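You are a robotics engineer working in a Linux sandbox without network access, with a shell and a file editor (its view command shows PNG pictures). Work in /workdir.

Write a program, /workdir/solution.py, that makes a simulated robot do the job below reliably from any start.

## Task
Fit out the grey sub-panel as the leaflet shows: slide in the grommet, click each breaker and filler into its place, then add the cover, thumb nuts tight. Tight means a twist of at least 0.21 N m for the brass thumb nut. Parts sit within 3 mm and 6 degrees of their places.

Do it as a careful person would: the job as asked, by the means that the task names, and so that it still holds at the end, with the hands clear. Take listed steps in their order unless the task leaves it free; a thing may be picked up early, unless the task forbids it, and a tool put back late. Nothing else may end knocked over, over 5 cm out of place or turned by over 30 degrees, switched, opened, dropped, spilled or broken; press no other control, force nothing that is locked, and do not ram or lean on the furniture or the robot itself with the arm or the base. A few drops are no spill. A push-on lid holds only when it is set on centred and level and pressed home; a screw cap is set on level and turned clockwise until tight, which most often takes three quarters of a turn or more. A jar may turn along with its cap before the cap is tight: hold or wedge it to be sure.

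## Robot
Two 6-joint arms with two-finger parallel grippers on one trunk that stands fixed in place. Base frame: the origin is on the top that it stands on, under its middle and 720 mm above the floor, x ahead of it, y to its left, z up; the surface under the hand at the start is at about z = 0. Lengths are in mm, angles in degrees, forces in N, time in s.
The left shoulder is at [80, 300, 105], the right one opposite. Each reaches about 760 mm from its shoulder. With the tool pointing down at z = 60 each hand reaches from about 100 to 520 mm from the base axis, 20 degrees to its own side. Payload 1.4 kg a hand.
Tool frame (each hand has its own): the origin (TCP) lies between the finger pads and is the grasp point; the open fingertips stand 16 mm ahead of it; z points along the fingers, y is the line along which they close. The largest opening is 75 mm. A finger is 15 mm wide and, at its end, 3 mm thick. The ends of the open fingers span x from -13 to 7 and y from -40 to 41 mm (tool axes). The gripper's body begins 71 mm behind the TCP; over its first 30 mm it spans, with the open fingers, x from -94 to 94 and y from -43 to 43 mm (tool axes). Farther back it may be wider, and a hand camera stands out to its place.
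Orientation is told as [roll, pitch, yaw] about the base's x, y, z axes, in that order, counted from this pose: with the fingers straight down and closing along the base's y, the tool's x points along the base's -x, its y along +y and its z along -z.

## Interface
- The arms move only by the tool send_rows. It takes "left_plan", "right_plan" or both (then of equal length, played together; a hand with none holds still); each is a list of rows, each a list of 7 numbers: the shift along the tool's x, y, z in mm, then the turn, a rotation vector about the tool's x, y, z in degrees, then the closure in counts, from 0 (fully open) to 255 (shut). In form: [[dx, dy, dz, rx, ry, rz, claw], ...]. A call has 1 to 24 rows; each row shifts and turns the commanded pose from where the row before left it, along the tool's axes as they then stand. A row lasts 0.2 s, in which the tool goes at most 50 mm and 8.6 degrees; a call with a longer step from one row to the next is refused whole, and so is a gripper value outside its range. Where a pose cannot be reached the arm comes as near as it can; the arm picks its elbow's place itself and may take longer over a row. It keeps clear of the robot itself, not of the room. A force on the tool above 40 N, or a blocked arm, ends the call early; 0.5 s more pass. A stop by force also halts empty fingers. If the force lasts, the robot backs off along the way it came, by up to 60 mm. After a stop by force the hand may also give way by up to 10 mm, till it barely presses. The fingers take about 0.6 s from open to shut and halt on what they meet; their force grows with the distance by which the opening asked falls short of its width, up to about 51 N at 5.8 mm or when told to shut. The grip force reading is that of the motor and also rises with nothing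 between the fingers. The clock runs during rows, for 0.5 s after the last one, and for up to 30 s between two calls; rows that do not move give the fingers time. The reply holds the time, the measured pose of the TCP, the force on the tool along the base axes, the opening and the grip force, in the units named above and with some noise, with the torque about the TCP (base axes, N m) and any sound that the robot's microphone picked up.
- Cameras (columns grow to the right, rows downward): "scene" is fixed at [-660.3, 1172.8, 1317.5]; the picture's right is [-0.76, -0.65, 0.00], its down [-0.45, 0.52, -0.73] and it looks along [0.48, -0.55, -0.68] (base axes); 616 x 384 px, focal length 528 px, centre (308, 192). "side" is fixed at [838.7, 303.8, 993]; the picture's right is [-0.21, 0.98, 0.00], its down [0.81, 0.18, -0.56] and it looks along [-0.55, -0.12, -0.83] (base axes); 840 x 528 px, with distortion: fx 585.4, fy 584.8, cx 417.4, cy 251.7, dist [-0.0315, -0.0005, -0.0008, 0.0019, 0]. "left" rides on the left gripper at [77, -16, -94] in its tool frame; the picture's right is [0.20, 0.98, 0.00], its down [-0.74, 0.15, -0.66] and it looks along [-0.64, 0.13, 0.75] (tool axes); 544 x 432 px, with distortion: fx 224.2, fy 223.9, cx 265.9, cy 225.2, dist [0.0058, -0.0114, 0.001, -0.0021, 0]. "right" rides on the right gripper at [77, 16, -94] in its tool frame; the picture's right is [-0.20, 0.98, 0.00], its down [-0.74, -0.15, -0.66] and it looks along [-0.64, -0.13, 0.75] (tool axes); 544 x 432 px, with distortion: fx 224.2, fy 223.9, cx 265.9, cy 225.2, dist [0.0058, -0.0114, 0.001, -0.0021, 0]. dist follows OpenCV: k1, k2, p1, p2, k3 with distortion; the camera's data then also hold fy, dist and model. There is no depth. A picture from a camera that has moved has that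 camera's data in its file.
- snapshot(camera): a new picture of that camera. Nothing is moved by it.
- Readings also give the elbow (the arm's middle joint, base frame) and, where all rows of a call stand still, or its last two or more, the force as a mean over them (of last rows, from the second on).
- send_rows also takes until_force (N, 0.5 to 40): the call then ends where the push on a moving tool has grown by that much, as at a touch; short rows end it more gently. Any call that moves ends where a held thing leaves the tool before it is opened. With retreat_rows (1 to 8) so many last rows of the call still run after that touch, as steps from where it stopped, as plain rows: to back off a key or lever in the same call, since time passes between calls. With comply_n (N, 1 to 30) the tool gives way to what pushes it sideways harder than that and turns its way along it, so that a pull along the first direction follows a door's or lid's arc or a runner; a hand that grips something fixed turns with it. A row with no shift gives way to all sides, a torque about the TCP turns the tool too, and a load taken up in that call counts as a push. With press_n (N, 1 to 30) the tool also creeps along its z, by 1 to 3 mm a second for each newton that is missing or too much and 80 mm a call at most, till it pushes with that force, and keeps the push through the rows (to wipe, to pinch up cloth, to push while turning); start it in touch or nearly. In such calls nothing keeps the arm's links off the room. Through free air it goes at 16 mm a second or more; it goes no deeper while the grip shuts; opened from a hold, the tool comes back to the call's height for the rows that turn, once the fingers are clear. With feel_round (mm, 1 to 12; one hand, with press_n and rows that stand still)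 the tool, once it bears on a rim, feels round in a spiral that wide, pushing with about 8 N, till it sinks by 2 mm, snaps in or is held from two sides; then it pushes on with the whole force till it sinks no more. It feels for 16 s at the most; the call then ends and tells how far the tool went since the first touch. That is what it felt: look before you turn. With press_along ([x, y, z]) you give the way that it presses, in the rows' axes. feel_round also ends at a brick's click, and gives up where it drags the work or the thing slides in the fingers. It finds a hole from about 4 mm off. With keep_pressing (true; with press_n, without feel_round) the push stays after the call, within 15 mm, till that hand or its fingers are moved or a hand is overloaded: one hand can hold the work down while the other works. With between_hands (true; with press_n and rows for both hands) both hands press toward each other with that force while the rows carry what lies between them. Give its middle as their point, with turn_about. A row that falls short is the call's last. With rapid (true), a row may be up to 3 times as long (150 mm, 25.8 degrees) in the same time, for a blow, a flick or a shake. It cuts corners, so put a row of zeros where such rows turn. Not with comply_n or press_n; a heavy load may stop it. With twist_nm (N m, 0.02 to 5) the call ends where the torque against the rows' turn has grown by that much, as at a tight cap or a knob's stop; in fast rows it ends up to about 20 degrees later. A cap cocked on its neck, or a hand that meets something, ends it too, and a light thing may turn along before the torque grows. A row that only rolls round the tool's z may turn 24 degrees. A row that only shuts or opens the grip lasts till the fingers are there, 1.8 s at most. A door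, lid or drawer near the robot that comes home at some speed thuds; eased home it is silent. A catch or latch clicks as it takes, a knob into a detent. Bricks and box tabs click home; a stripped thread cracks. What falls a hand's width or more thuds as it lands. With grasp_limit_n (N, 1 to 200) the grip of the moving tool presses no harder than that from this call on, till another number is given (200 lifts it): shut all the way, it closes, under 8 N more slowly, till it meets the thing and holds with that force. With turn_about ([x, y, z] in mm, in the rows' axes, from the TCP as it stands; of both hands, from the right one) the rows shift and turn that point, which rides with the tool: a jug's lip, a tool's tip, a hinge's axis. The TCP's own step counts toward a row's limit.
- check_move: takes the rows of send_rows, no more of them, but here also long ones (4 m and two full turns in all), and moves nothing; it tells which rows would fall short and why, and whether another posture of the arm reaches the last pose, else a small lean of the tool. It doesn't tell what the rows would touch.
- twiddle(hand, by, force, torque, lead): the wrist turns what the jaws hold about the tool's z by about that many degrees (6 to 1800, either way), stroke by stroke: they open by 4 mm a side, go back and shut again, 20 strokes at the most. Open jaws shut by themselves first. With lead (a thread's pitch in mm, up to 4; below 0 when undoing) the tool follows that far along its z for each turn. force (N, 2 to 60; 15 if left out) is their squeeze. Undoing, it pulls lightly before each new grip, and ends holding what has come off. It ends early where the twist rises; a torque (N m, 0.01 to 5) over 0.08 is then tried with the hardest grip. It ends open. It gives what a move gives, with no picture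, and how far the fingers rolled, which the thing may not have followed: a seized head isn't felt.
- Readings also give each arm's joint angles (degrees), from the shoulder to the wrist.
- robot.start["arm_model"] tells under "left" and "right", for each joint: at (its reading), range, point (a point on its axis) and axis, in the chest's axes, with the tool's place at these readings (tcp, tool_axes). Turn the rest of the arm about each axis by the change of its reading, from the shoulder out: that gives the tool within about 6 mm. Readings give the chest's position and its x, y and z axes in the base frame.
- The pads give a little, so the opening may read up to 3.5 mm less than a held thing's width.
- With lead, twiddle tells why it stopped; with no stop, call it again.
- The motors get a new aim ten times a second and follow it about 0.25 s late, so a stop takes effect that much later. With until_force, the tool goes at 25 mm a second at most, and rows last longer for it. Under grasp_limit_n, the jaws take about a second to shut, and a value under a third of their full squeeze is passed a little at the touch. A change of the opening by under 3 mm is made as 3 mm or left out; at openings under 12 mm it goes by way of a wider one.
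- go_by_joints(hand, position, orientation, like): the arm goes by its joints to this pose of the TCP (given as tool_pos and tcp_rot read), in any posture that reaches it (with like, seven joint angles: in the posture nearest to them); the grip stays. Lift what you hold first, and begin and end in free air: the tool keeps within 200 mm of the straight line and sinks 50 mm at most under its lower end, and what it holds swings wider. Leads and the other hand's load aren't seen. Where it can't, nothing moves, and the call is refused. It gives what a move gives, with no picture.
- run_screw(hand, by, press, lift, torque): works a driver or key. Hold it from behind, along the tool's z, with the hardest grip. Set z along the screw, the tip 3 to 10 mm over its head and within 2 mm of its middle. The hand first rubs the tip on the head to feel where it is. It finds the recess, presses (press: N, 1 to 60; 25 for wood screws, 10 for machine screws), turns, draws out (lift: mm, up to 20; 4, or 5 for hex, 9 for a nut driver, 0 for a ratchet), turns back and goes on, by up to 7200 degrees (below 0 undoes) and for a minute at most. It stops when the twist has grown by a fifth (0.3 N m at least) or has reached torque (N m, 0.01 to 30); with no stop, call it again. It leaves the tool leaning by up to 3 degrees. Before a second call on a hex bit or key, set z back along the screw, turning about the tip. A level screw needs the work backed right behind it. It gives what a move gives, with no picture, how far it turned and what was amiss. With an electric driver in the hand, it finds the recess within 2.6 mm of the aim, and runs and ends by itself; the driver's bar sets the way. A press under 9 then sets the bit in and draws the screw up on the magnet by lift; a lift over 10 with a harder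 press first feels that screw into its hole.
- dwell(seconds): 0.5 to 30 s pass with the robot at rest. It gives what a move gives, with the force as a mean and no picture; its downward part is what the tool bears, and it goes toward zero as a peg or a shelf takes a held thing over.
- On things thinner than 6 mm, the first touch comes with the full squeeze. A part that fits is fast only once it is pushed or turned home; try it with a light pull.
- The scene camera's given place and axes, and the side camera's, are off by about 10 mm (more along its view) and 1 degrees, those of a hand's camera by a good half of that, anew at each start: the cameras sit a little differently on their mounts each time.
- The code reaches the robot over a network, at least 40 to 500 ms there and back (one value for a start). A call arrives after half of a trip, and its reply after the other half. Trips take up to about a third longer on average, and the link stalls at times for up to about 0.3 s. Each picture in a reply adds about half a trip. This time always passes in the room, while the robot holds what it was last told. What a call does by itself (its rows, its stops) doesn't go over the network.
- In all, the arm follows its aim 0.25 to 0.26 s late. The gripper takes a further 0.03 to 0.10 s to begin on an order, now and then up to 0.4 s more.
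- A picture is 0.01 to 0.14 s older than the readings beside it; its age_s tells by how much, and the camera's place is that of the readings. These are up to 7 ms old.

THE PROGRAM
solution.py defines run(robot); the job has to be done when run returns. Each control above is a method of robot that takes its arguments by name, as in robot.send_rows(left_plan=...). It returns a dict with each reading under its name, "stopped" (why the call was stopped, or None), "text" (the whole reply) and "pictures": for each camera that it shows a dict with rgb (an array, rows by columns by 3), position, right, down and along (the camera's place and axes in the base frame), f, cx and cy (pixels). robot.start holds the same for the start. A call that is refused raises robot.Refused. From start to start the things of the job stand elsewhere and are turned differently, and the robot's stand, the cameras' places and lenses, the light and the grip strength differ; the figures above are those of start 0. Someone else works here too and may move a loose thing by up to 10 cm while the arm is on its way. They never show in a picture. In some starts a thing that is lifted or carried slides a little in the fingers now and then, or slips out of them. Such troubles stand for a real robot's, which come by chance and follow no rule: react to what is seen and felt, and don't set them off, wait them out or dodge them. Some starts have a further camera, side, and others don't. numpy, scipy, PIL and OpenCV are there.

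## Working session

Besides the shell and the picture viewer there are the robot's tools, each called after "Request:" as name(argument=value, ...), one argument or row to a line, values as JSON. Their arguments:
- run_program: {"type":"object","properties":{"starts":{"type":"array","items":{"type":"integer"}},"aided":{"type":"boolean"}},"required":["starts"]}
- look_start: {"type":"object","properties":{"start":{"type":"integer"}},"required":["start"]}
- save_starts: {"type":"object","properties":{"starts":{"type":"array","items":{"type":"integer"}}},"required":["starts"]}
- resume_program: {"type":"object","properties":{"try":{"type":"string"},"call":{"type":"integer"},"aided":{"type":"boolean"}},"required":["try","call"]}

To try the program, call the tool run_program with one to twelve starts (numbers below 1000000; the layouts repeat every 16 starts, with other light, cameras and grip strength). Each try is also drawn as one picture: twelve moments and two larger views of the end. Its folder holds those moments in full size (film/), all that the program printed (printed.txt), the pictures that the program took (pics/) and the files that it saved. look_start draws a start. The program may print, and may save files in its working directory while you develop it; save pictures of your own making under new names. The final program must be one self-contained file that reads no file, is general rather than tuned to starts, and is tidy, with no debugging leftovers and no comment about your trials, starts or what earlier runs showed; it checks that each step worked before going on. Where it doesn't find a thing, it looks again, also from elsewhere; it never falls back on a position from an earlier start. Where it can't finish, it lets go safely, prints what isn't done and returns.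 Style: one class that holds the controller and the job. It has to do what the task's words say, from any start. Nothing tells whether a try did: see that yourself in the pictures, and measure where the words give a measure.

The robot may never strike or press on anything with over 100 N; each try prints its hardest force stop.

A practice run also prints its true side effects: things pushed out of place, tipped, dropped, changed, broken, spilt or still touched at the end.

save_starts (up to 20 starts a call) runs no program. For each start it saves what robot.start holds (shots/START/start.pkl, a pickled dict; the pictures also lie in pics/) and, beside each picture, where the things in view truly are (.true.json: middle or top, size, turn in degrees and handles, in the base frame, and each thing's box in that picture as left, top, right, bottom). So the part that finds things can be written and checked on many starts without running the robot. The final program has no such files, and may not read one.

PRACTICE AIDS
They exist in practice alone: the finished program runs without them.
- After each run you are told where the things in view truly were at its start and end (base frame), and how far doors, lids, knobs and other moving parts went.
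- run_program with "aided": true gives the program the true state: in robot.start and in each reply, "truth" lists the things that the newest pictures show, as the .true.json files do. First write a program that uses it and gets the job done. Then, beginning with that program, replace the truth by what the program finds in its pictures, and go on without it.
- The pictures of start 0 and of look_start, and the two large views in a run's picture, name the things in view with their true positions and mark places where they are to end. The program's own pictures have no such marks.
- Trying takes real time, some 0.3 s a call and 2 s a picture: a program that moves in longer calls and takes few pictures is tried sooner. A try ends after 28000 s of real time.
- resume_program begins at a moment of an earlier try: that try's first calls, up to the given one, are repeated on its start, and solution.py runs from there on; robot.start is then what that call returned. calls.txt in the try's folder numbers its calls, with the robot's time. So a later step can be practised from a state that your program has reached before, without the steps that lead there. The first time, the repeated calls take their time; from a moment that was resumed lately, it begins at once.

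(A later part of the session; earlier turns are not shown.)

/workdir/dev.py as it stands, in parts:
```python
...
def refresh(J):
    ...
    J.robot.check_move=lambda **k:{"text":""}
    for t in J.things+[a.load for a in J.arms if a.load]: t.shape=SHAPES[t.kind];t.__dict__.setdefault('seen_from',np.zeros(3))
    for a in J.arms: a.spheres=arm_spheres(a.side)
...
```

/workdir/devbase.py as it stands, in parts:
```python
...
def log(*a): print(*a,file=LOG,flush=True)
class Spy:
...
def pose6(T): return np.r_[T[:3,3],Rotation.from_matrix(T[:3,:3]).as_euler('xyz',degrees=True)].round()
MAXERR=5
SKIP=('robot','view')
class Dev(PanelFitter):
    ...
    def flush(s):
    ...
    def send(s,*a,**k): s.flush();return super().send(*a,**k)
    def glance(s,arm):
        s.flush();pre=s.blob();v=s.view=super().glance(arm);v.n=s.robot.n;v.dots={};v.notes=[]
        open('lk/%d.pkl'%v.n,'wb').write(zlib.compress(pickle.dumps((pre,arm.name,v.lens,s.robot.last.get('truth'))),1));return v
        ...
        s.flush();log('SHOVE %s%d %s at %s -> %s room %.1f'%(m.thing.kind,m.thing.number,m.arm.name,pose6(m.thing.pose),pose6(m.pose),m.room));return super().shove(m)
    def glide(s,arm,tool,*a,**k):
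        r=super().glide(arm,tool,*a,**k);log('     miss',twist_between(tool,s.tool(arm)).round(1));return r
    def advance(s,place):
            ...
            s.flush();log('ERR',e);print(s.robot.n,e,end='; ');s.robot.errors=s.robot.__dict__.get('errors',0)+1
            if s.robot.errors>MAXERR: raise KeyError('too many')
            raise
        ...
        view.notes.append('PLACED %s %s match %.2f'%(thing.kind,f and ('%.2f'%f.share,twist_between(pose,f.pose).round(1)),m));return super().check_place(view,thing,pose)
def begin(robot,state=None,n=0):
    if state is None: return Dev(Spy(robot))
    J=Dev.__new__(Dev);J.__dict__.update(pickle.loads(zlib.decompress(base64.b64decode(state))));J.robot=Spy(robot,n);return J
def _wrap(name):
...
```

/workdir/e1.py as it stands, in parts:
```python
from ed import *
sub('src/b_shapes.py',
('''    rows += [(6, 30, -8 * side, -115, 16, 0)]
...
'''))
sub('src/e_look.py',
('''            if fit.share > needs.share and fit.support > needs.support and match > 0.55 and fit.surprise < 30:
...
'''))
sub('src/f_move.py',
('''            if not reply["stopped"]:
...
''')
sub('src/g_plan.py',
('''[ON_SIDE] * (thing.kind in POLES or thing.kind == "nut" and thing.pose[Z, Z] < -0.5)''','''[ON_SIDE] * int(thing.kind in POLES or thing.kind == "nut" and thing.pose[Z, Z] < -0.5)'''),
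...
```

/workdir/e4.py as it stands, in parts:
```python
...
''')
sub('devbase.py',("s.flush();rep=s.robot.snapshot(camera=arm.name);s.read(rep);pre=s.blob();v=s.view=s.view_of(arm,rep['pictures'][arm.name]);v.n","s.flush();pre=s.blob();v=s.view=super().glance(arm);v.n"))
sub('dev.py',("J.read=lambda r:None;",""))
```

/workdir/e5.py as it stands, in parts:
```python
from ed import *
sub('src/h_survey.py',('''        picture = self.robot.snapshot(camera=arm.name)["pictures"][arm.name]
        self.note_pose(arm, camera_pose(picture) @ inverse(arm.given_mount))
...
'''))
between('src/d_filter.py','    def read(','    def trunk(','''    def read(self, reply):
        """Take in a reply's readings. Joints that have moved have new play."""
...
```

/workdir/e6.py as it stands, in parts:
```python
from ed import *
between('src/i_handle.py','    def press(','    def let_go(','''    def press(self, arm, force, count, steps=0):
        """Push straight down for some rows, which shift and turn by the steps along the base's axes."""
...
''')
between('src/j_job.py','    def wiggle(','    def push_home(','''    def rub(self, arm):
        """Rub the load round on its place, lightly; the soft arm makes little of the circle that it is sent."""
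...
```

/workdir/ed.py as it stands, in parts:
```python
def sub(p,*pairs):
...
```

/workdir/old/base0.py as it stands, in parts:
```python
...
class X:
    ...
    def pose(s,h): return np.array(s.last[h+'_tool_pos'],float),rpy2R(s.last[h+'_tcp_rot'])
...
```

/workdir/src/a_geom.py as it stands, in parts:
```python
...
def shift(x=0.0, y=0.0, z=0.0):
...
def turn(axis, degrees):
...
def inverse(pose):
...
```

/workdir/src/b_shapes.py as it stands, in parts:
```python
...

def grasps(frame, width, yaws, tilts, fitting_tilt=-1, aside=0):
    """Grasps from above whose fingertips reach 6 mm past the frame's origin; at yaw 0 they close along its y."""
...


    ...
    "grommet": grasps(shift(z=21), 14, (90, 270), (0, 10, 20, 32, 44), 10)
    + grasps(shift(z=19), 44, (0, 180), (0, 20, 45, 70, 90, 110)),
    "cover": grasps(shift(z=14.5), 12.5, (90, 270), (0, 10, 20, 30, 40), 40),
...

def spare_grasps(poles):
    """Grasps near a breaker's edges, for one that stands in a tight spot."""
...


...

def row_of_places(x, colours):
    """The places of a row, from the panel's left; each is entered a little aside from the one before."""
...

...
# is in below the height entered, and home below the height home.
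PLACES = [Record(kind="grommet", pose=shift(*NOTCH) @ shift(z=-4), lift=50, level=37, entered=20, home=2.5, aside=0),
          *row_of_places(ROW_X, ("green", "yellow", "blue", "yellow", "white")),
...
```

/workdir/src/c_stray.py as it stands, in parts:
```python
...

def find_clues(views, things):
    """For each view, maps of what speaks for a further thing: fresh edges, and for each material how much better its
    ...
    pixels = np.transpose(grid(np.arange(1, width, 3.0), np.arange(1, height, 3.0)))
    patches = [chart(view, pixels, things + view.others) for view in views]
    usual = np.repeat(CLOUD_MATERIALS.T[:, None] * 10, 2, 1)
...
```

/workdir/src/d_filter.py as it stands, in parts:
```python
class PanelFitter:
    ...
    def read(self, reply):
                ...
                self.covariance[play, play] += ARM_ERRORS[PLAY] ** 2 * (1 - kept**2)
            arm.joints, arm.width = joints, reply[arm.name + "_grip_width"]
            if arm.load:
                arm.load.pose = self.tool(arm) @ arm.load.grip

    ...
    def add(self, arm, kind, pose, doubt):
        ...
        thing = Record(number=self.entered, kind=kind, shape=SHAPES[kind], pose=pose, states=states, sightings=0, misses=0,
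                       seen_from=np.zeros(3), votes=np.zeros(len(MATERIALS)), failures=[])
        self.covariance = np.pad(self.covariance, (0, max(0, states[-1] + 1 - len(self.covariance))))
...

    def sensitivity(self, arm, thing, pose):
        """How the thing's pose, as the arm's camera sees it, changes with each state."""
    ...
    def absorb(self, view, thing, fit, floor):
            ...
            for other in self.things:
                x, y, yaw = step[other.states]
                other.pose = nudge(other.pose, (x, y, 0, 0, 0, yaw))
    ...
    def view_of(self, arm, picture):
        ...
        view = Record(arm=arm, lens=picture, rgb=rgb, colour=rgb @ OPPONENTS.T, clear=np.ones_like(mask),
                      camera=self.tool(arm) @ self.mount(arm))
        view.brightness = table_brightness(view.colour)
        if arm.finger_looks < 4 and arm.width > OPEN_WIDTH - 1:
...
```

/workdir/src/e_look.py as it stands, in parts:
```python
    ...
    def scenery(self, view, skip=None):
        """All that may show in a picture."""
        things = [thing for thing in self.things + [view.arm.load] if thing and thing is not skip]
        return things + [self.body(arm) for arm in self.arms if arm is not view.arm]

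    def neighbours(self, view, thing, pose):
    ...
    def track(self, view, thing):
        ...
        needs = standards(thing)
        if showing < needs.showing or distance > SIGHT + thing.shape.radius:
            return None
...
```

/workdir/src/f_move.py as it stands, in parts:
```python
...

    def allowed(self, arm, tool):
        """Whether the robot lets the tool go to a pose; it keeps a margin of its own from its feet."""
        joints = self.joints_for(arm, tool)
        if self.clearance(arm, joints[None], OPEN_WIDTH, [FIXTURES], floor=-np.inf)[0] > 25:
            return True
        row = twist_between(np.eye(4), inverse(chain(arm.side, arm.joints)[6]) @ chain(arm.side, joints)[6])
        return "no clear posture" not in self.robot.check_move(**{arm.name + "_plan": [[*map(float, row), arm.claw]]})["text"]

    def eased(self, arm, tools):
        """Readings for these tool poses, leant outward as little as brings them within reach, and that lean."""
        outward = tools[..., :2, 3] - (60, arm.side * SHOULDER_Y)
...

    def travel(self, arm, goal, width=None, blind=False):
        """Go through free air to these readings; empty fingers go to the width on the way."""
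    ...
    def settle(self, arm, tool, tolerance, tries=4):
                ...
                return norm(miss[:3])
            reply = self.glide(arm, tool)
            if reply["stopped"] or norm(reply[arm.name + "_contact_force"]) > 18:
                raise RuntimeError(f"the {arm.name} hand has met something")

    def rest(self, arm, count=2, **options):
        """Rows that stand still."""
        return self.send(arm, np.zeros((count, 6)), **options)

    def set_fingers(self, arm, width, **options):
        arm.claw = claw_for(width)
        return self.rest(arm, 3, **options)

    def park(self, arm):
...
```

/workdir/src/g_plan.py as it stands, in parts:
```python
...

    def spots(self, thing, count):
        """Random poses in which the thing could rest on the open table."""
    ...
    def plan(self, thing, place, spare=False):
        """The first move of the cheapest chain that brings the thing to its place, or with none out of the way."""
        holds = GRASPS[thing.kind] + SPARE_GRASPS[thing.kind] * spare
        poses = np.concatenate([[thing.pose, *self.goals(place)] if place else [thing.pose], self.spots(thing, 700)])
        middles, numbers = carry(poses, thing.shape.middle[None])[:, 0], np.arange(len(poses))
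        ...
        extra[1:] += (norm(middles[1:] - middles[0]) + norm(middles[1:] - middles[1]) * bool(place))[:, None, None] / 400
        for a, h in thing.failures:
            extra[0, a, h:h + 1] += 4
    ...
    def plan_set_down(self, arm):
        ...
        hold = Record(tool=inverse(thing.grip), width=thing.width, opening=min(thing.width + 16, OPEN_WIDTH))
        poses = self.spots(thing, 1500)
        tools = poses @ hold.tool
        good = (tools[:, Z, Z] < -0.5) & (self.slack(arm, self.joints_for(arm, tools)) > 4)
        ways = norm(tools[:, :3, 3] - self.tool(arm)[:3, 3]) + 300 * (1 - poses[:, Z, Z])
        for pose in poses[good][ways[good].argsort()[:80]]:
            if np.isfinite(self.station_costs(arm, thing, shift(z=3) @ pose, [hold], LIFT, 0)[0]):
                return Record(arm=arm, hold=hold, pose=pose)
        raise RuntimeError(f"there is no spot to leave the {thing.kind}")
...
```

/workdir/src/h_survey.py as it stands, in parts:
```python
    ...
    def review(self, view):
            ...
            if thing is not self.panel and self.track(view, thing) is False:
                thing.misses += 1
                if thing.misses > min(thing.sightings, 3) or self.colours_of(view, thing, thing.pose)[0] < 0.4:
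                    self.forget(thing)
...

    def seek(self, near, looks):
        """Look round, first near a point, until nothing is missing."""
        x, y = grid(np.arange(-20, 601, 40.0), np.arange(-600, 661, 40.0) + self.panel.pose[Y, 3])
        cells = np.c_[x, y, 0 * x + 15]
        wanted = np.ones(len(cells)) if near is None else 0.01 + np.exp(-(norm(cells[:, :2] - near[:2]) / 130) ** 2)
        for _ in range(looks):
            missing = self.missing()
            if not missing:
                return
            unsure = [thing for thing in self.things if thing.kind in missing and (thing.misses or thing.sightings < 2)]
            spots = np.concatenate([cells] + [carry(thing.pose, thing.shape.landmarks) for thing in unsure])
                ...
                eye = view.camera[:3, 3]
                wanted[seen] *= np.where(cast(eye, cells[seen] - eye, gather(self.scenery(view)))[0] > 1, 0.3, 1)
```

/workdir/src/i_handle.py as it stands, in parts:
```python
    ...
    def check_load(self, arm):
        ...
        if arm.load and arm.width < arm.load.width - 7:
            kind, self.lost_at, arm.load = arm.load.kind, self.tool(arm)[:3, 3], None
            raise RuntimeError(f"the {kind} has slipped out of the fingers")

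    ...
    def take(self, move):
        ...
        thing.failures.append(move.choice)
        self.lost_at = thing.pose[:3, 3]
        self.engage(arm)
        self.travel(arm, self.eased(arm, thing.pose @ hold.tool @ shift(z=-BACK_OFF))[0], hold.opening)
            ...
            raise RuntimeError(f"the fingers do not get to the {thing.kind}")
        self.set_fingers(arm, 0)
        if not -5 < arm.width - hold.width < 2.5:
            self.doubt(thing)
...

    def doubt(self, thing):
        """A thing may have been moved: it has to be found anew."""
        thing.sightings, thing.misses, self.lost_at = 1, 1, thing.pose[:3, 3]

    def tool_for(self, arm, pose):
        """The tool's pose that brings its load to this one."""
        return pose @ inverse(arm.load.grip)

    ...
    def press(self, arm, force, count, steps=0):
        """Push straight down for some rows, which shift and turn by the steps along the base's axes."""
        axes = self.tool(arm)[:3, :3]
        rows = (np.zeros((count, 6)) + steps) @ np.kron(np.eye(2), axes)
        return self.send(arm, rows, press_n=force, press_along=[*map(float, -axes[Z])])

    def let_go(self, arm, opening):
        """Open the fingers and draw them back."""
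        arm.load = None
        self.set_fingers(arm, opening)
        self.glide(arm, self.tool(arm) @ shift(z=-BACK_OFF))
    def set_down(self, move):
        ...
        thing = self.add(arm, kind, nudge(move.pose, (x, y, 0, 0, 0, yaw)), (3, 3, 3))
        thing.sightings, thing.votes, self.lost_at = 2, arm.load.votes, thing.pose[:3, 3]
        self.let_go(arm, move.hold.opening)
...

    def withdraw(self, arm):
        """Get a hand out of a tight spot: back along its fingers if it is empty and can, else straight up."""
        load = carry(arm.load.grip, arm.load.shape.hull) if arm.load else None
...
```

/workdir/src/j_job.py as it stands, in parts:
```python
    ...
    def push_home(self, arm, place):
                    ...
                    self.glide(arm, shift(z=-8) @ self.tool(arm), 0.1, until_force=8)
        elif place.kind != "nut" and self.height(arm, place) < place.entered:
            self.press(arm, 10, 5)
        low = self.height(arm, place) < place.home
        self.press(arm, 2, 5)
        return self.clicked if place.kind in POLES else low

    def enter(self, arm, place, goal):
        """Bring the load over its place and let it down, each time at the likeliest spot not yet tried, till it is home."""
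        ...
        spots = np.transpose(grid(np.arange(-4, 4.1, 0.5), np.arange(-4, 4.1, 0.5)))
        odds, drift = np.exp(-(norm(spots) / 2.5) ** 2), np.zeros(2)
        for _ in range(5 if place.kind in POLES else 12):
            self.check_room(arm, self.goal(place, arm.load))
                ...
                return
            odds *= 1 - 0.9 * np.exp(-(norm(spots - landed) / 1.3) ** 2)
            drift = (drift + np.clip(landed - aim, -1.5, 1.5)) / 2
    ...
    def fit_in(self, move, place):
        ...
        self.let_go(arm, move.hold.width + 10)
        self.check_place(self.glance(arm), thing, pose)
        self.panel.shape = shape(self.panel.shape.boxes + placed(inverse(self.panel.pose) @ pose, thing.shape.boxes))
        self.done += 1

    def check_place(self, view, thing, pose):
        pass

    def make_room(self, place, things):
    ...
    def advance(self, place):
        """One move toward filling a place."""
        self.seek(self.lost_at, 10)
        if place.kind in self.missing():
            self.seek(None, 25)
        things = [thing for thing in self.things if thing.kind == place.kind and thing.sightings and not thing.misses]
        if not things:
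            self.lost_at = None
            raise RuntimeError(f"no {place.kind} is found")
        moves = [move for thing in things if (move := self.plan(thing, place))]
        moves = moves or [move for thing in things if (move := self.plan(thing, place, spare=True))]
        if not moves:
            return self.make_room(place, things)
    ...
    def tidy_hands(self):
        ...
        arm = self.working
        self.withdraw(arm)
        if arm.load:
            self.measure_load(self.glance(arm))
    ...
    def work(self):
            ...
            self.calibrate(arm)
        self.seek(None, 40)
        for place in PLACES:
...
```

```bash
cd /workdir; python3 - <<'E'
from ed import *
sub('dev.py',("for t in J.things+[a.load for a in J.arms if a.load]: t.shape=SHAPES[t.kind];t.__dict__.setdefault('seen_from',np.zeros(3))","for t in J.things+[a.load for a in J.arms if a.load]: t.__dict__.setdefault('stray',False)\n    J.__dict__.setdefault('losses',[])"))
between('src/b_shapes.py','def spare_grasps(poles)','def row_of_places','''def spare_grasps(thing, random):
    """Random grasps from above by any two opposite faces, for a thing that lies in a tight spot or askew."""
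    form, holds = thing.shape, []
    solid = np.concatenate([carry(frame, np.transpose(grid(*(np.linspace(-size, size, int(size / 1.5) + 2) for size in half))))
                            for frame, half in zip(form.frames, form.half)])
    origins = random.choice(solid[norm(solid - form.middle) < 45], 9000)
    closings = random.choice(np.array([np.eye(4), turn(Z, 90), turn(X, 90)]), len(origins))
    tools = random.choice(form.frames, len(origins)) @ closings @ turn(Y, random.uniform(0, 360, len(origins)))
    tools[:, :3, 3] = origins
    tools = tools @ turn(Z, random.choice((0, 180), len(origins))) @ shift(z=-10)
    for tool in tools[(thing.pose @ tools)[:, Z, Z] < -0.65][:1000]:
        points = carry(inverse(tool), solid)
        x, y, z = points.T
        between = (z < 15) & (x < 5) & (x > np.interp(z, (-48, 16), (-62, -6)))
        low, high = y[between].min(initial=0), y[between].max(initial=0)
        pads = [points[between & (z > -8) & (np.abs(y - face) < 0.5), ::2] for face in (low, high)]
        if 6 < high - low < 66 and min(map(len, pads)) > 5 and z[(np.abs(x) < 94) & (np.abs(y) < 62)].min() > -45:
            patch = (np.minimum(pads[0].max(0), pads[1].max(0)) - np.maximum(pads[0].min(0), pads[1].min(0))).min()
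            margin = min(random.choice((9, 14, 22)), OPEN_WIDTH - high + low)
            holds += [Record(tool=tool @ shift(y=(low + high) / 2), width=high - low, opening=high - low + margin, tilt=0,
                             fits=False, cost=30 / max(patch, 1) + 20 / margin)] * int(patch > 4)
    return holds


''')
sub('src/b_shapes.py',('''    + grasps(shift(z=19), 44, (0, 180), (0, 20, 45, 70, 90, 110)),''','''    + grasps(shift(z=24), 14, (90, 270), (20, 35), 35) + grasps(shift(z=19), 44, (0, 180), (0, 20, 45, 70, 90, 110)),'''),
('lift=50, level=37, entered=20, home=2.5','lift=50, level=37, entered=24, home=6'))
sub('src/d_filter.py',('self.lost_at = None','self.losses = []'),
('''            arm.joints, arm.width = joints, reply[arm.name + "_grip_width"]
''','''            arm.joints, arm.width = joints, reply[arm.name + "_grip_width"]
            arm.force, arm.moment = np.array(reply[arm.name + "_contact_force"]), np.array(reply[arm.name + "_moment"])
'''),
('''votes=np.zeros(len(MATERIALS)), failures=[])''','''votes=np.zeros(len(MATERIALS)), failures=[], stray=False)'''),
('''    def sensitivity(self''','''    def doubt(self, thing):
        """A thing may have moved: it has to be found anew, beginning where it was."""
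        thing.misses, thing.stray = thing.misses + 1, False
        if not any(kind == thing.kind and norm(point - thing.pose[:3, 3]) < 60 for kind, point in self.losses):
            self.losses.append((thing.kind, thing.pose[:3, 3]))

    def sensitivity(self'''),
('''                      camera=self.tool(arm) @ self.mount(arm))
''','''                      camera=self.tool(arm) @ self.mount(arm), others=[self.body(other) for other in self.arms if other is not arm])
'''))
sub('src/e_look.py',('''        things = [thing for thing in self.things + [view.arm.load] if thing and thing is not skip]
        return things + [self.body(arm) for arm in self.arms if arm is not view.arm]
''','''        return [thing for thing in self.things + [view.arm.load] if thing and thing is not skip] + view.others
'''),('if showing < needs.showing or distance > SIGHT + thing.shape.radius:','if thing.stray or showing < needs.showing or distance > SIGHT + thing.shape.radius:'))
sub('src/c_stray.py',('def find_clues(views, things):','def find_clues(views, things, background):'),('things + view.others)','things + view.others + background)'))
sub('src/h_survey.py',('''                thing.misses += 1
''','''                if thing.sightings > 1:
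                    self.doubt(thing)
                else:
                    thing.misses += 1
'''),
('''    def seek(self, near, looks):
        """Look round, first near a point, until nothing is missing."""
''','''    def seek(self, kinds, near, looks):
        """Look round, first near a point, until none of these kinds is missing; the views taken."""
'''),
('''        for _ in range(looks):
            missing = self.missing()
            if not missing:
                return
''','''        views = []
        for _ in range(looks):
            missing = set(kinds) & set(self.missing())
            if not missing:
                break
'''),
('''gather(self.scenery(view)))[0] > 1, 0.3, 1)
''','''gather(self.scenery(view)))[0] > 1, 0.3, 1)
                views.append(view)
        return views

    def seek_stray(self, kind, near, views):
        """Enter a lost thing that lies askew, or on another, if the views show it."""
        sure = [thing for thing in self.things if thing.sightings > 1 and not thing.misses]
        found = stray_pose(list(find_clues(views, sure, self.surroundings())), kind, near, sure, self.random)
        if found.edges > max(1, 0.27 * found.showing) and found.showing > 1.5 and abs(found.gap) < 6:
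            outline = carry(found.pose, SHAPES[kind].footprint)
            self.things = sure + [thing for thing in self.things if (thing.misses or thing.sightings < 2)
                                  and thing.kind != kind and room_around(outline, 0, [thing]).min() > 0]
            thing = self.add(self.working, kind, found.pose, (1, 1, 2))
            thing.sightings, thing.stray = 2, True

    def search(self, needed):
        """Find what has got lost, near where it was; the kind that is needed now, anywhere."""
        for kind, point in self.losses[::-1]:
            views = self.seek([kind], point, 8)
            if views and kind in self.missing():
                self.seek_stray(kind, point, views)
        self.seek([needed], None, 25)
        self.losses = [(kind, point) for kind, point in self.losses if kind in self.missing()]
'''))
between('src/f_move.py','    def allowed(self','    def eased(','''    def allowed(self, arm, tool):
        """Whether the robot lets the tool go to a pose, back from it and up; it keeps a margin of its own from its feet."""
        stations = self.eased(arm, np.array([tool, tool @ shift(z=-BACK_OFF), shift(z=LIFT) @ tool]))[0]
        for joints in stations[self.clearance(arm, stations, OPEN_WIDTH, [FIXTURES], floor=-np.inf) < 25]:
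            row = twist_between(np.eye(4), inverse(chain(arm.side, arm.joints)[6]) @ chain(arm.side, joints)[6])
            if "no clear posture" in self.robot.check_move(**{arm.name + "_plan": [[*map(float, row), arm.claw]]})["text"]:
                return False
        return True

''')
between('src/f_move.py','    def travel(self','    def glide(','''    def withdraw(self, arm, blind=False):
        """Get a hand out of a tight spot, by short steps, till its load is clear or its empty fingers could open and shut."""
        load = carry(arm.load.grip, arm.load.shape.hull) if arm.load else None
        obstacles, widths = self.obstacles(arm), [arm.width] if arm.load else [0, 25, 50, OPEN_WIDTH]
        for step in range(6):
            here, tool = np.tile(arm.joints, (len(widths), 1)), self.tool(arm)
            if self.clearance(arm, here, widths, obstacles + [CLUTTER] * blind, load).min() > 6:
                return
            ways = np.array([(0, 0, 1), -tool[:3, Z]])
            ways = np.r_[ways, ways.mean(0) + 0.4 * self.random.normal(size=(30, 3))]
            ends = shift(*25 * ways.T / norm(ways)) @ tool
            joints = self.eased(arm, ends)[0]
            good = np.flatnonzero(np.isfinite(joints).all(1))
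            if len(good):
                path = np.linspace(arm.joints, joints[good], 5)[1:].reshape(-1, 6)
                rooms = self.clearance(arm, path, arm.width, obstacles, load).reshape(4, -1).min(0)
                feet = self.clearance(arm, joints[good], OPEN_WIDTH, [FIXTURES], floor=-np.inf)
                merits = rooms.clip(None, 4) + feet.clip(None, 25) / 6 + 2 * ways[good, Z] / norm(ways[good]) + (good < 2)
                self.glide(arm, ends[good[(merits + step / 2 * self.random.random(len(good))).argmax()]], until_force=25)

    def travel(self, arm, goal, width=None, blind=False):
        """Go through free air to these readings, with empty fingers set to a width."""
        self.withdraw(arm)
        if width is not None and width < arm.width - 5:
            self.set_fingers(arm, width)
        arm.claw = arm.claw if width is None else claw_for(width)
        for pace in (0.9, 0.5, 0.3):
            reply = self.follow(arm, self.route(arm, goal, max(arm.width, width or 0), blind), pace)
            if not reply["stopped"] and np.abs(arm.joints - goal).max() < 8:
                return
        raise RuntimeError(f"the {arm.name} arm is held up")

''')
sub('src/f_move.py',('''            reply = self.glide(arm, tool)
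            if reply["stopped"] or norm(reply[arm.name + "_contact_force"]) > 18:
                raise RuntimeError(f"the {arm.name} hand has met something")

    def rest(self, arm, count=2, **options):
        """Rows that stand still."""
        return self.send(arm, np.zeros((count, 6)), **options)

    def set_fingers(self, arm, width, **options):
        arm.claw = claw_for(width)
        return self.rest(arm, 3, **options)
''','''            if self.glide(arm, tool)["stopped"] or norm(arm.force) > 18:
                raise RuntimeError(f"the {arm.name} hand has met something")

    def move_by(self, arm, steps, **options):
        """Send rows that shift and turn the tool along the base's axes."""
        return self.send(arm, steps @ np.kron(np.eye(2), self.tool(arm)[:3, :3]), **options)

    def relax(self, arm):
        """Give way to what pushes and turns the tool, till it barely presses."""
        for _ in range(4):
            if norm(arm.force) > 3.5 or norm(arm.moment) > 0.2:
                self.move_by(arm, np.array([[*np.clip(1.5 * arm.force, -15, 15), *np.clip(4 * arm.moment, -2, 2)], np.zeros(6)]))

    def set_fingers(self, arm, width):
        arm.claw = claw_for(width)
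        self.send(arm, np.zeros((3, 6)))
'''))
between('src/g_plan.py','    def spots(','        x, y, yaw =','''    def spots(self, thing, count, spare):
        """Random poses in which the thing could be left on the open table; if need be, also in unusual ways or as it is."""
        tumbles = [tumble for tumble, usual in TUMBLES[thing.kind] if usual or spare] + [thing.pose] * spare
        rests = self.random.choice([resting(thing.kind, tumble) for tumble in tumbles], 4 * count)
''')
sub('src/g_plan.py',('holds = GRASPS[thing.kind] + SPARE_GRASPS[thing.kind] * spare','holds = GRASPS[thing.kind] + (spare_grasps(thing, self.random) if spare else [])'),
('self.spots(thing, 700)','self.spots(thing, 700, spare)'),
('''        for a, h in thing.failures:''','''        extra[1:] += 8 * askew(thing.kind, poses[1:])[:, None, None]
        for a, h in thing.failures:'''),
('self.spots(thing, 1500)','self.spots(thing, 2000, True)'),
('''+ 300 * (1 - poses[:, Z, Z])''','''+ 300 * (1 - poses[:, Z, Z]) + 600 * askew(thing.kind, poses)'''),
('''            if np.isfinite(self.station_costs(arm, thing, shift(z=3) @ pose, [hold], LIFT, 0)[0]):
''','''            cost = self.station_costs(arm, thing, shift(z=3) @ pose, [hold], LIFT, 0)[0]
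            if np.isfinite(cost) and self.allowed(arm, pose @ hold.tool):
'''))
sub('src/b_shapes.py',('''def grasps(frame''','''def askew(kind, poses):
    """For each pose: 0 in a usual way of resting, 1 in an unusual one, else 2."""
    return np.min([np.where(norm(poses[:, Z, :3] - tumble[Z, :3]) < 0.01, 1 - usual, 2) for tumble, usual in TUMBLES[kind]], 0)


def grasps(frame'''))
sub('src/i_handle.py',('''            kind, self.lost_at, arm.load = arm.load.kind, self.tool(arm)[:3, 3], None
            raise RuntimeError(f"the {kind} has slipped out of the fingers")''','''            thing, arm.load = arm.load, None
            self.doubt(thing)
            raise RuntimeError(f"the {thing.kind} has slipped out of the fingers")'''),
('''        self.lost_at = thing.pose[:3, 3]
        self.engage(arm)''','''        self.engage(arm)'''),
('''    def doubt(self, thing):
        """A thing may have been moved: it has to be found anew."""
        thing.sightings, thing.misses, self.lost_at = 1, 1, thing.pose[:3, 3]

''',''),
('''        axes = self.tool(arm)[:3, :3]
        rows = (np.zeros((count, 6)) + steps) @ np.kron(np.eye(2), axes)
        return self.send(arm, rows, press_n=force, press_along=[*map(float, -axes[Z])])
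''','''        self.move_by(arm, np.zeros((count, 6)) + steps, press_n=force, press_along=[*map(float, -self.tool(arm)[Z, :3])])
'''),
('''        arm.load = None
        self.set_fingers(arm, opening)''','''        self.relax(arm)
        arm.load = None
        self.set_fingers(arm, opening)'''),
('thing.sightings, thing.votes, self.lost_at = 2, arm.load.votes, thing.pose[:3, 3]','thing.sightings, thing.votes = 2, arm.load.votes'),
('''        self.set_fingers(arm, 0)
        self.travel(arm, self.joints_for(arm, move.start @ shift(z=-BACK_OFF)))''','''        self.travel(arm, self.joints_for(arm, move.start @ shift(z=-BACK_OFF)), 0)'''))
between('src/i_handle.py','\n    def withdraw(self',None,'')
sub('src/j_job.py',('''        elif place.kind != "nut" and self.height(arm, place) < place.entered:
            self.press(arm, 10, 5)
        low =''','''        elif place.kind != "nut" and self.height(arm, place) < place.entered:
            self.press(arm, 10, 5)
            for _ in range(3):
                if self.height(arm, place) > 2:
                    self.relax(arm)
                    self.press(arm, 10, 5)
        low ='''),
('''        odds, drift = np.exp(-(norm(spots) / 2.5) ** 2), np.zeros(2)
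''','''        odds, drift = np.exp(-norm(spots @ self.tool(arm)[:2, :2] / (2.5, 1.7)) ** 2), np.zeros(2)
'''),
('''(norm(spots - landed) / 1.3)''','''(norm(spots - landed) / (1.3 if place.kind in POLES else 1))'''),
('''        self.check_place(self.glance(arm), thing, pose)
''','''        self.check_place(arm, thing, pose)
'''),
('''    def check_place(self, view, thing, pose):
        pass
''','''    def check_place(self, arm, thing, pose):
        """Raise unless a picture, or a second one from higher up, shows the thing in its place."""
        for again in (False, True):
            if again:
                self.glide(arm, shift(z=30) @ self.tool(arm))
            view = self.look(arm) if again else self.glance(arm)
            fit = self.fit(view, thing, pose, pose, np.diag(np.square([3, 3, 4, 3, 3, 3])))
            if fit and fit.share > 0.42 and self.colours_of(view, thing, pose)[0] > 0.6:
                miss = twist_between(pose, fit.pose)
                if norm(miss[:3]) < 3.5 and norm(miss[3:]) < 6:
                    return
        self.doubt(thing)
        raise RuntimeError(f"the {thing.kind} is not in its place")
'''),
('''        self.seek(self.lost_at, 10)
        if place.kind in self.missing():
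            self.seek(None, 25)
        things = [thing for thing in self.things if thing.kind == place.kind and thing.sightings and not thing.misses]
        if not things:
            self.lost_at = None
            raise RuntimeError(f"no {place.kind} is found")
        moves = [move for thing in things if (move := self.plan(thing, place))]
        moves = moves or [move for thing in things if (move := self.plan(thing, place, spare=True))]
''','''        self.search(place.kind)
        things = [thing for thing in self.things if thing.kind == place.kind and thing.sightings and not thing.misses]
        things = [thing for thing in self.things if thing.stray][:1] or things
        if not things:
            raise RuntimeError(f"no {place.kind} is found")
        aim = place if things[0].kind == place.kind else None
        moves = [move for thing in things if (move := self.plan(thing, aim))]
        moves = moves or [move for thing in things if (move := self.plan(thing, aim, spare=True))]
'''),
('''        self.withdraw(arm)
''','''        self.withdraw(arm, blind=not arm.load)
'''),('self.seek(None, 40)','self.seek(INVENTORY, None, 40)'))
between('devbase.py','    def check_place(','def begin','''    def check_place(s,arm,thing,pose):
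        try: return super().check_place(arm,thing,pose)
        finally:
            f=s.view.last;s.view.notes.append('PLACED %s %s'%(thing.kind,f and ('%.2f'%f.share,twist_between(pose,f.pose).round(1))))
    def seek_stray(s,kind,near,views):
        s.flush();tr=[(t['centre'],t['tilt']) for v in views[::-1] for t in (v.truth or []) if kind in t['name'] and norm(np.array(t['centre'][:2])-near[:2])<300]
        log('STRAY?',kind,near.round(),[v.n for v in views],'truth',sorted({(tuple(c),t) for c,t in tr})[:4]);super().seek_stray(kind,near,views);log('  entered',any(t.stray for t in s.things))
_stray_pose=stray_pose
def stray_pose(clues,kind,*a):
    r=_stray_pose(clues,kind,*a);log('  STRAY=',carry(r.pose,SHAPES[kind].middle[None])[0].round(),'tilt %.0f'%np.degrees(np.arccos(r.pose[2,2])),'colour %.1f edges %.1f showing %.1f gap %.1f'%(r.colour,r.edges,r.showing,r.gap),pose6(r.pose));return r
''')
sub('devbase.py',("v.n=s.robot.n;","v.n=s.robot.n;v.last=None;v.truth=s.robot.last.get('truth');"),("s.robot.errors>MAXERR","s.robot.errors>MAXERR[0]"),("MAXERR=5","MAXERR=[12]"),
("J.robot=Spy(robot,n);return J","J.robot=Spy(robot,n);J.__dict__.setdefault('losses',[]);J.read(robot.start)\n    for t in J.things+[a.load for a in J.arms if a.load]: t.__dict__.setdefault('stray',False)\n    return J"))
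E
grep -n "lost_at\|self.rest(\|SPARE" src/*.py; cat > t50.py <<'E'
from dev import *
rng=np.random.default_rng(0)
for k in ('yellow','white','red','grommet','nut','cover'):
    for tu,_ in TUMBLES[k]:
        t=time.time();h=spare_grasps(Record(shape=SHAPES[k],pose=resting(k,tu)),rng);w=np.round([x.width for x in h]);print(k,len(h),dict(zip(*np.unique(w,return_counts=True))).__repr__().replace('np.float64','').replace('np.int64',''),'%.1f'%(time.time()-t))
E
python3 t50.py
```

```text
yellow 840 {(6.0): (2), (7.0): (1), (12.0): (3), (25.0): (412), (36.0): (54), (58.0): (368)} 0.2
yellow 821 {(36.0): (33), (40.0): (25), (54.0): (143), (58.0): (437), (61.0): (183)} 0.2
yellow 784 {(25.0): (434), (40.0): (42), (54.0): (134), (61.0): (174)} 0.1
white 892 {(25.0): (471), (36.0): (59), (58.0): (362)} 0.2
white 902 {(36.0): (26), (40.0): (31), (54.0): (420), (58.0): (425)} 0.2
white 864 {(25.0): (454), (40.0): (28), (54.0): (382)} 0.1
white 927 {(25.0): (449), (36.0): (3), (58.0): (475)} 0.2
red 814 {(6.0): (2), (7.0): (1), (36.0): (62), (38.0): (4), (50.0): (424), (58.0): (321)} 0.2
red 753 {(6.0): (1), (36.0): (22), (40.0): (26), (54.0): (120), (58.0): (408), (61.0): (176)} 0.2
red 760 {(40.0): (35), (50.0): (436), (54.0): (97), (61.0): (192)} 0.2
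grommet 980 {(14.0): (479), (44.0): (501)} 0.1
grommet 991 {(34.0): (505), (44.0): (486)} 0.1
nut 644 {(27.0): (644)} 0.1
nut 749 {(12.0): (30), (13.0): (2), (18.0): (417), (27.0): (300)} 0.1
nut 534 {(13.0): (3), (27.0): (531)} 0.1
cover 279 {(12.0): (84), (13.0): (64), (60.0): (131)} 0.3
```

```bash
cd /workdir && ls && wc -l src/* && cat x4.py && cat devbase.py && cat build.py
```

```text
bases.pkl
build.py
cal0.pkl
cal1.pkl
cal10.pkl
cal11.pkl
cal12.pkl
cal2.pkl
cal5.pkl
cal6.pkl
cal9.pkl
ck
colours.pkl
dat.py
dev.py
devbase.py
e1.py
e2.py
e3.py
e4.py
e5.py
e6.py
ed.py
gather.py
lg.py
lk
log.txt
meas.pkl
mos.py
o1.txt
o2.txt
old
ov
ovs.py
pics
pix.npy
pix2.npy
runs
shots
solution.py
src
start0
t1.py
t10.py
t11.py
t12.py
t13.py
t14.py
t15.py
t16.py
t17.py
t17b.py
t18.py
t19.py
t2.py
t20.py
t21.py
t22.py
t23.py
t24.py
t25.py
t26.py
t27.py
t28.py
t29.py
t3.py
t30.py
t31.py
t32.py
t33.py
t34.py
t35.py
t36.py
t37.py
t38.py
t39.py
t4.py
t40.py
t41.py
t42.py
t43.py
t44.py
t45.py
t46.py
t47.py
t48.py
t49.py
t5.py
t50.py
t6.py
t7.py
t8.py
t9.py
truth.py
v
vw.py
x1.py
x2.py
x3.py
x4.py
x5.py
x6.py
zm.py
zz.py
   118 src/a_geom.py
   327 src/b_shapes.py
   225 src/c_sight.py
   124 src/c_stray.py
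   168 src/d_filter.py
   210 src/e_look.py
   175 src/f_move.py
   142 src/g_plan.py
   134 src/h_survey.py
   117 src/i_handle.py
   202 src/j_job.py
  1942 total
def run(robot):
    J=begin(robot,STATE,CALL)
    try:
        if not STATE: J.work()
        else:
            if any(a.load for a in J.arms) or TIDY: J.tidy_hands()
            for place in PLACES[J.done:]: J.fill(place)
            for arm in J.arms: J.park(arm)
    except Exception: J.flush();log(traceback.format_exc());print('FAILED',end=' ')
    print('done',J.done,'calls',J.robot.n,'cpu %.0f'%time.process_time())
TIDY=False


# ---- development only
import pickle,time,os,base64,zlib,traceback
np.set_printoptions(precision=2,suppress=True,linewidth=200)
LOG=open('log.txt','w')
for d in('ck','lk','ov'): os.makedirs(d,exist_ok=True)
def log(*a): print(*a,file=LOG,flush=True)
class Spy:
    def __init__(s,r,n=0): s.r=r;s.n=n;s.start=r.start;s.last=None;s.truth=None;s.Refused=r.Refused;s.t=0
    def __getattr__(s,name):
        f=getattr(s.r,name)
        def g(**k):
            s.n+=1;rep=f(**k);s.last=rep;s.t=rep.get('time_s',s.t)
            if name=='check_move': log('  #%d check'%s.n,'no clear posture' not in rep['text'])
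            elif name!='snapshot':
                h='left' if 'left_plan' in k or k.get('hand')=='left' else 'right';o={a:b for a,b in k.items() if 'plan' not in a and a!='press_along'}
                extra=[l for l in rep['text'].split('\n') if not l.startswith(('left_','right_','time_s','chest','truth','stops so','left joints','right joints'))]
                log('  #%d %s %s %s t%.0f F%s M%s w%.1f'%(s.n,h[0],len(k.get(h+'_plan',[])),o or '',rep['time_s'],rep[h+'_contact_force'],rep[h+'_moment'],rep[h+'_grip_width']),' '.join(extra)[:300])
            return rep
        return g
def pose6(T): return np.r_[T[:3,3],Rotation.from_matrix(T[:3,:3]).as_euler('xyz',degrees=True)].round()
MAXERR=[12]
SKIP=('robot','view')
class Dev(PanelFitter):
    view=None
    def blob(s): return pickle.dumps({k:v for k,v in s.__dict__.items() if k not in SKIP})
    def checkpoint(s,name):
        open('ck/%d.pkl'%s.robot.n,'wb').write(s.blob());log('CK',s.robot.n,name,'t%.0f cpu %.0f'%(s.robot.t,time.process_time()))
    def fit(s,view,thing,*a,**k):
        f=super().fit(view,thing,*a,**k)
        if f and hasattr(thing,'number'): view.dots[thing.number]=(edge_pixels(view,f.edges,f.pose)[1],f.agrees)
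        view.last=f;return f
    def track(s,view,thing):
        p=thing.pose;view.last=None;r=super().track(view,thing);f=view.last
        if r is not None and f: view.notes.append('%s%d:%.2f/%.1f%s'%(thing.kind[:3],thing.number,f.share,norm((f.pose-p)[:3,3]),'' if r else '!'))
        return r
    def flush(s):
        view,s.view=s.view,None
        if not view: return
        im=cv2.resize((255*np.clip(view.rgb[:340,:,::-1],0,1)**.8).astype(np.uint8),None,fx=1.5,fy=1.5,interpolation=cv2.INTER_CUBIC)
        for u,ok in view.dots.values():
            for p,w in zip(u,ok): cv2.circle(im,tuple((((p+.5)*1.5-.5)*16).astype(int).tolist()),12,(0,255,0) if w else (0,0,255),-1,cv2.LINE_AA,4)
        cv2.putText(im,str(view.n),(2,im.shape[0]-6),0,.8,(0,255,255),2);cv2.imwrite('ov/%d.jpg'%view.n,im)
        log('  #%d look %s'%(view.n,view.arm.name[0]),' '.join(view.notes))
    def send(s,*a,**k): s.flush();return super().send(*a,**k)
    def glance(s,arm):
        s.flush();pre=s.blob();v=s.view=super().glance(arm);v.n=s.robot.n;v.last=None;v.truth=s.robot.last.get('truth');v.dots={};v.notes=[]
        open('lk/%d.pkl'%v.n,'wb').write(zlib.compress(pickle.dumps((pre,arm.name,v.lens,s.robot.last.get('truth'))),1));return v
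    def measure_load(s,view):
        g=view.arm.load.grip;t=view.arm.load;f=PanelFitter.fit(s,view,t,t.pose,t.pose,np.eye(6)*1e-4,3);r=super().measure_load(view);w=twist_between(g,t.grip)
        view.notes.append('LOAD %s %.2f>%.2f %s'%(r,f.share if f else 0,view.last.share if view.last else 0,w[[0,2,4]].round(1)));return r
    def take(s,m):
        s.flush();log('TAKE %s%d %s tilt %d w %d at %s -> %s last %s cost %.0f'%(m.thing.kind,m.thing.number,m.arm.name,m.hold.tilt,m.hold.width,pose6(m.thing.pose),pose6(m.pose),m.last,m.cost));return super().take(m)
    def shove(s,m):
        s.flush();log('SHOVE %s%d %s at %s -> %s room %.1f'%(m.thing.kind,m.thing.number,m.arm.name,pose6(m.thing.pose),pose6(m.pose),m.room));return super().shove(m)
    def glide(s,arm,tool,*a,**k):
        r=super().glide(arm,tool,*a,**k);log('     miss',twist_between(tool,s.tool(arm)).round(1));return r
    def advance(s,place):
        s.flush();s.checkpoint('advance %d %s missing %s'%(s.done,place.kind,s.missing()))
        try: return super().advance(place)
        except RuntimeError as e:
            s.flush();log('ERR',e);print(s.robot.n,e,end='; ');s.robot.errors=s.robot.__dict__.get('errors',0)+1
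            if s.robot.errors>MAXERR[0]: raise KeyError('too many')
            raise
    def tidy_hands(s):
        s.flush();s.checkpoint('tidy')
        try: return super().tidy_hands()
        except RuntimeError as e: s.flush();log('ERR',e);print(s.robot.n,'tidy:',e,end='; ');raise
    def screw_down(s,arm,place):
        r=super().screw_down(arm,place);log('SCREWED',r);return r
    def check_place(s,arm,thing,pose):
        try: return super().check_place(arm,thing,pose)
        finally:
            f=s.view.last;s.view.notes.append('PLACED %s %s'%(thing.kind,f and ('%.2f'%f.share,twist_between(pose,f.pose).round(1))))
    def seek_stray(s,kind,near,views):
        s.flush();tr=[(t['centre'],t['tilt']) for v in views[::-1] for t in (v.truth or []) if kind in t['name'] and norm(np.array(t['centre'][:2])-near[:2])<300]
        log('STRAY?',kind,near.round(),[v.n for v in views],'truth',sorted({(tuple(c),t) for c,t in tr})[:4]);super().seek_stray(kind,near,views);log('  entered',any(t.stray for t in s.things))
_stray_pose=stray_pose
def stray_pose(clues,kind,*a):
    r=_stray_pose(clues,kind,*a);log('  STRAY=',carry(r.pose,SHAPES[kind].middle[None])[0].round(),'tilt %.0f'%np.degrees(np.arccos(r.pose[2,2])),'colour %.1f edges %.1f showing %.1f gap %.1f'%(r.colour,r.edges,r.showing,r.gap),pose6(r.pose));return r
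def begin(robot,state=None,n=0):
    if state is None: return Dev(Spy(robot))
    J=Dev.__new__(Dev);J.__dict__.update(pickle.loads(zlib.decompress(base64.b64decode(state))));J.robot=Spy(robot,n);J.__dict__.setdefault('losses',[]);J.read(robot.start)
    for t in J.things+[a.load for a in J.arms if a.load]: t.__dict__.setdefault('stray',False)
    return J
def _wrap(name):
    f=getattr(PanelFitter,name)
    def g(s,arm,*a,**k):
        r=f(s,arm,*a,**k)
        if arm.load and arm.load.kind==PLACES[s.done].kind:
            w=twist_between(s.goal(PLACES[s.done],arm.load),arm.load.pose)
            if abs(w[:2]).max()<20: log('     == '+name,w.round(1))
        return r
    setattr(Dev,name,g)
for _n in('settle','press'): _wrap(_n)
import sys,glob,pickle,zlib,base64
src=''.join(open(f).read() for f in sorted(glob.glob('src/[a-y]_*.py')))
if len(sys.argv)==1: open('solution.py','w').write(src+open('src/z_run.py').read());sys.exit()
st='STATE=None;CALL=0\n'
if len(sys.argv)>2:
    st='STATE=%r;CALL=%s\n'%(base64.b64encode(zlib.compress(open(f'runs/{sys.argv[2]}/ck/{sys.argv[3]}.pkl','rb').read())).decode(),sys.argv[3])
open('solution.py','w').write(src+open('devbase.py').read()+st+open(sys.argv[1]).read())
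```

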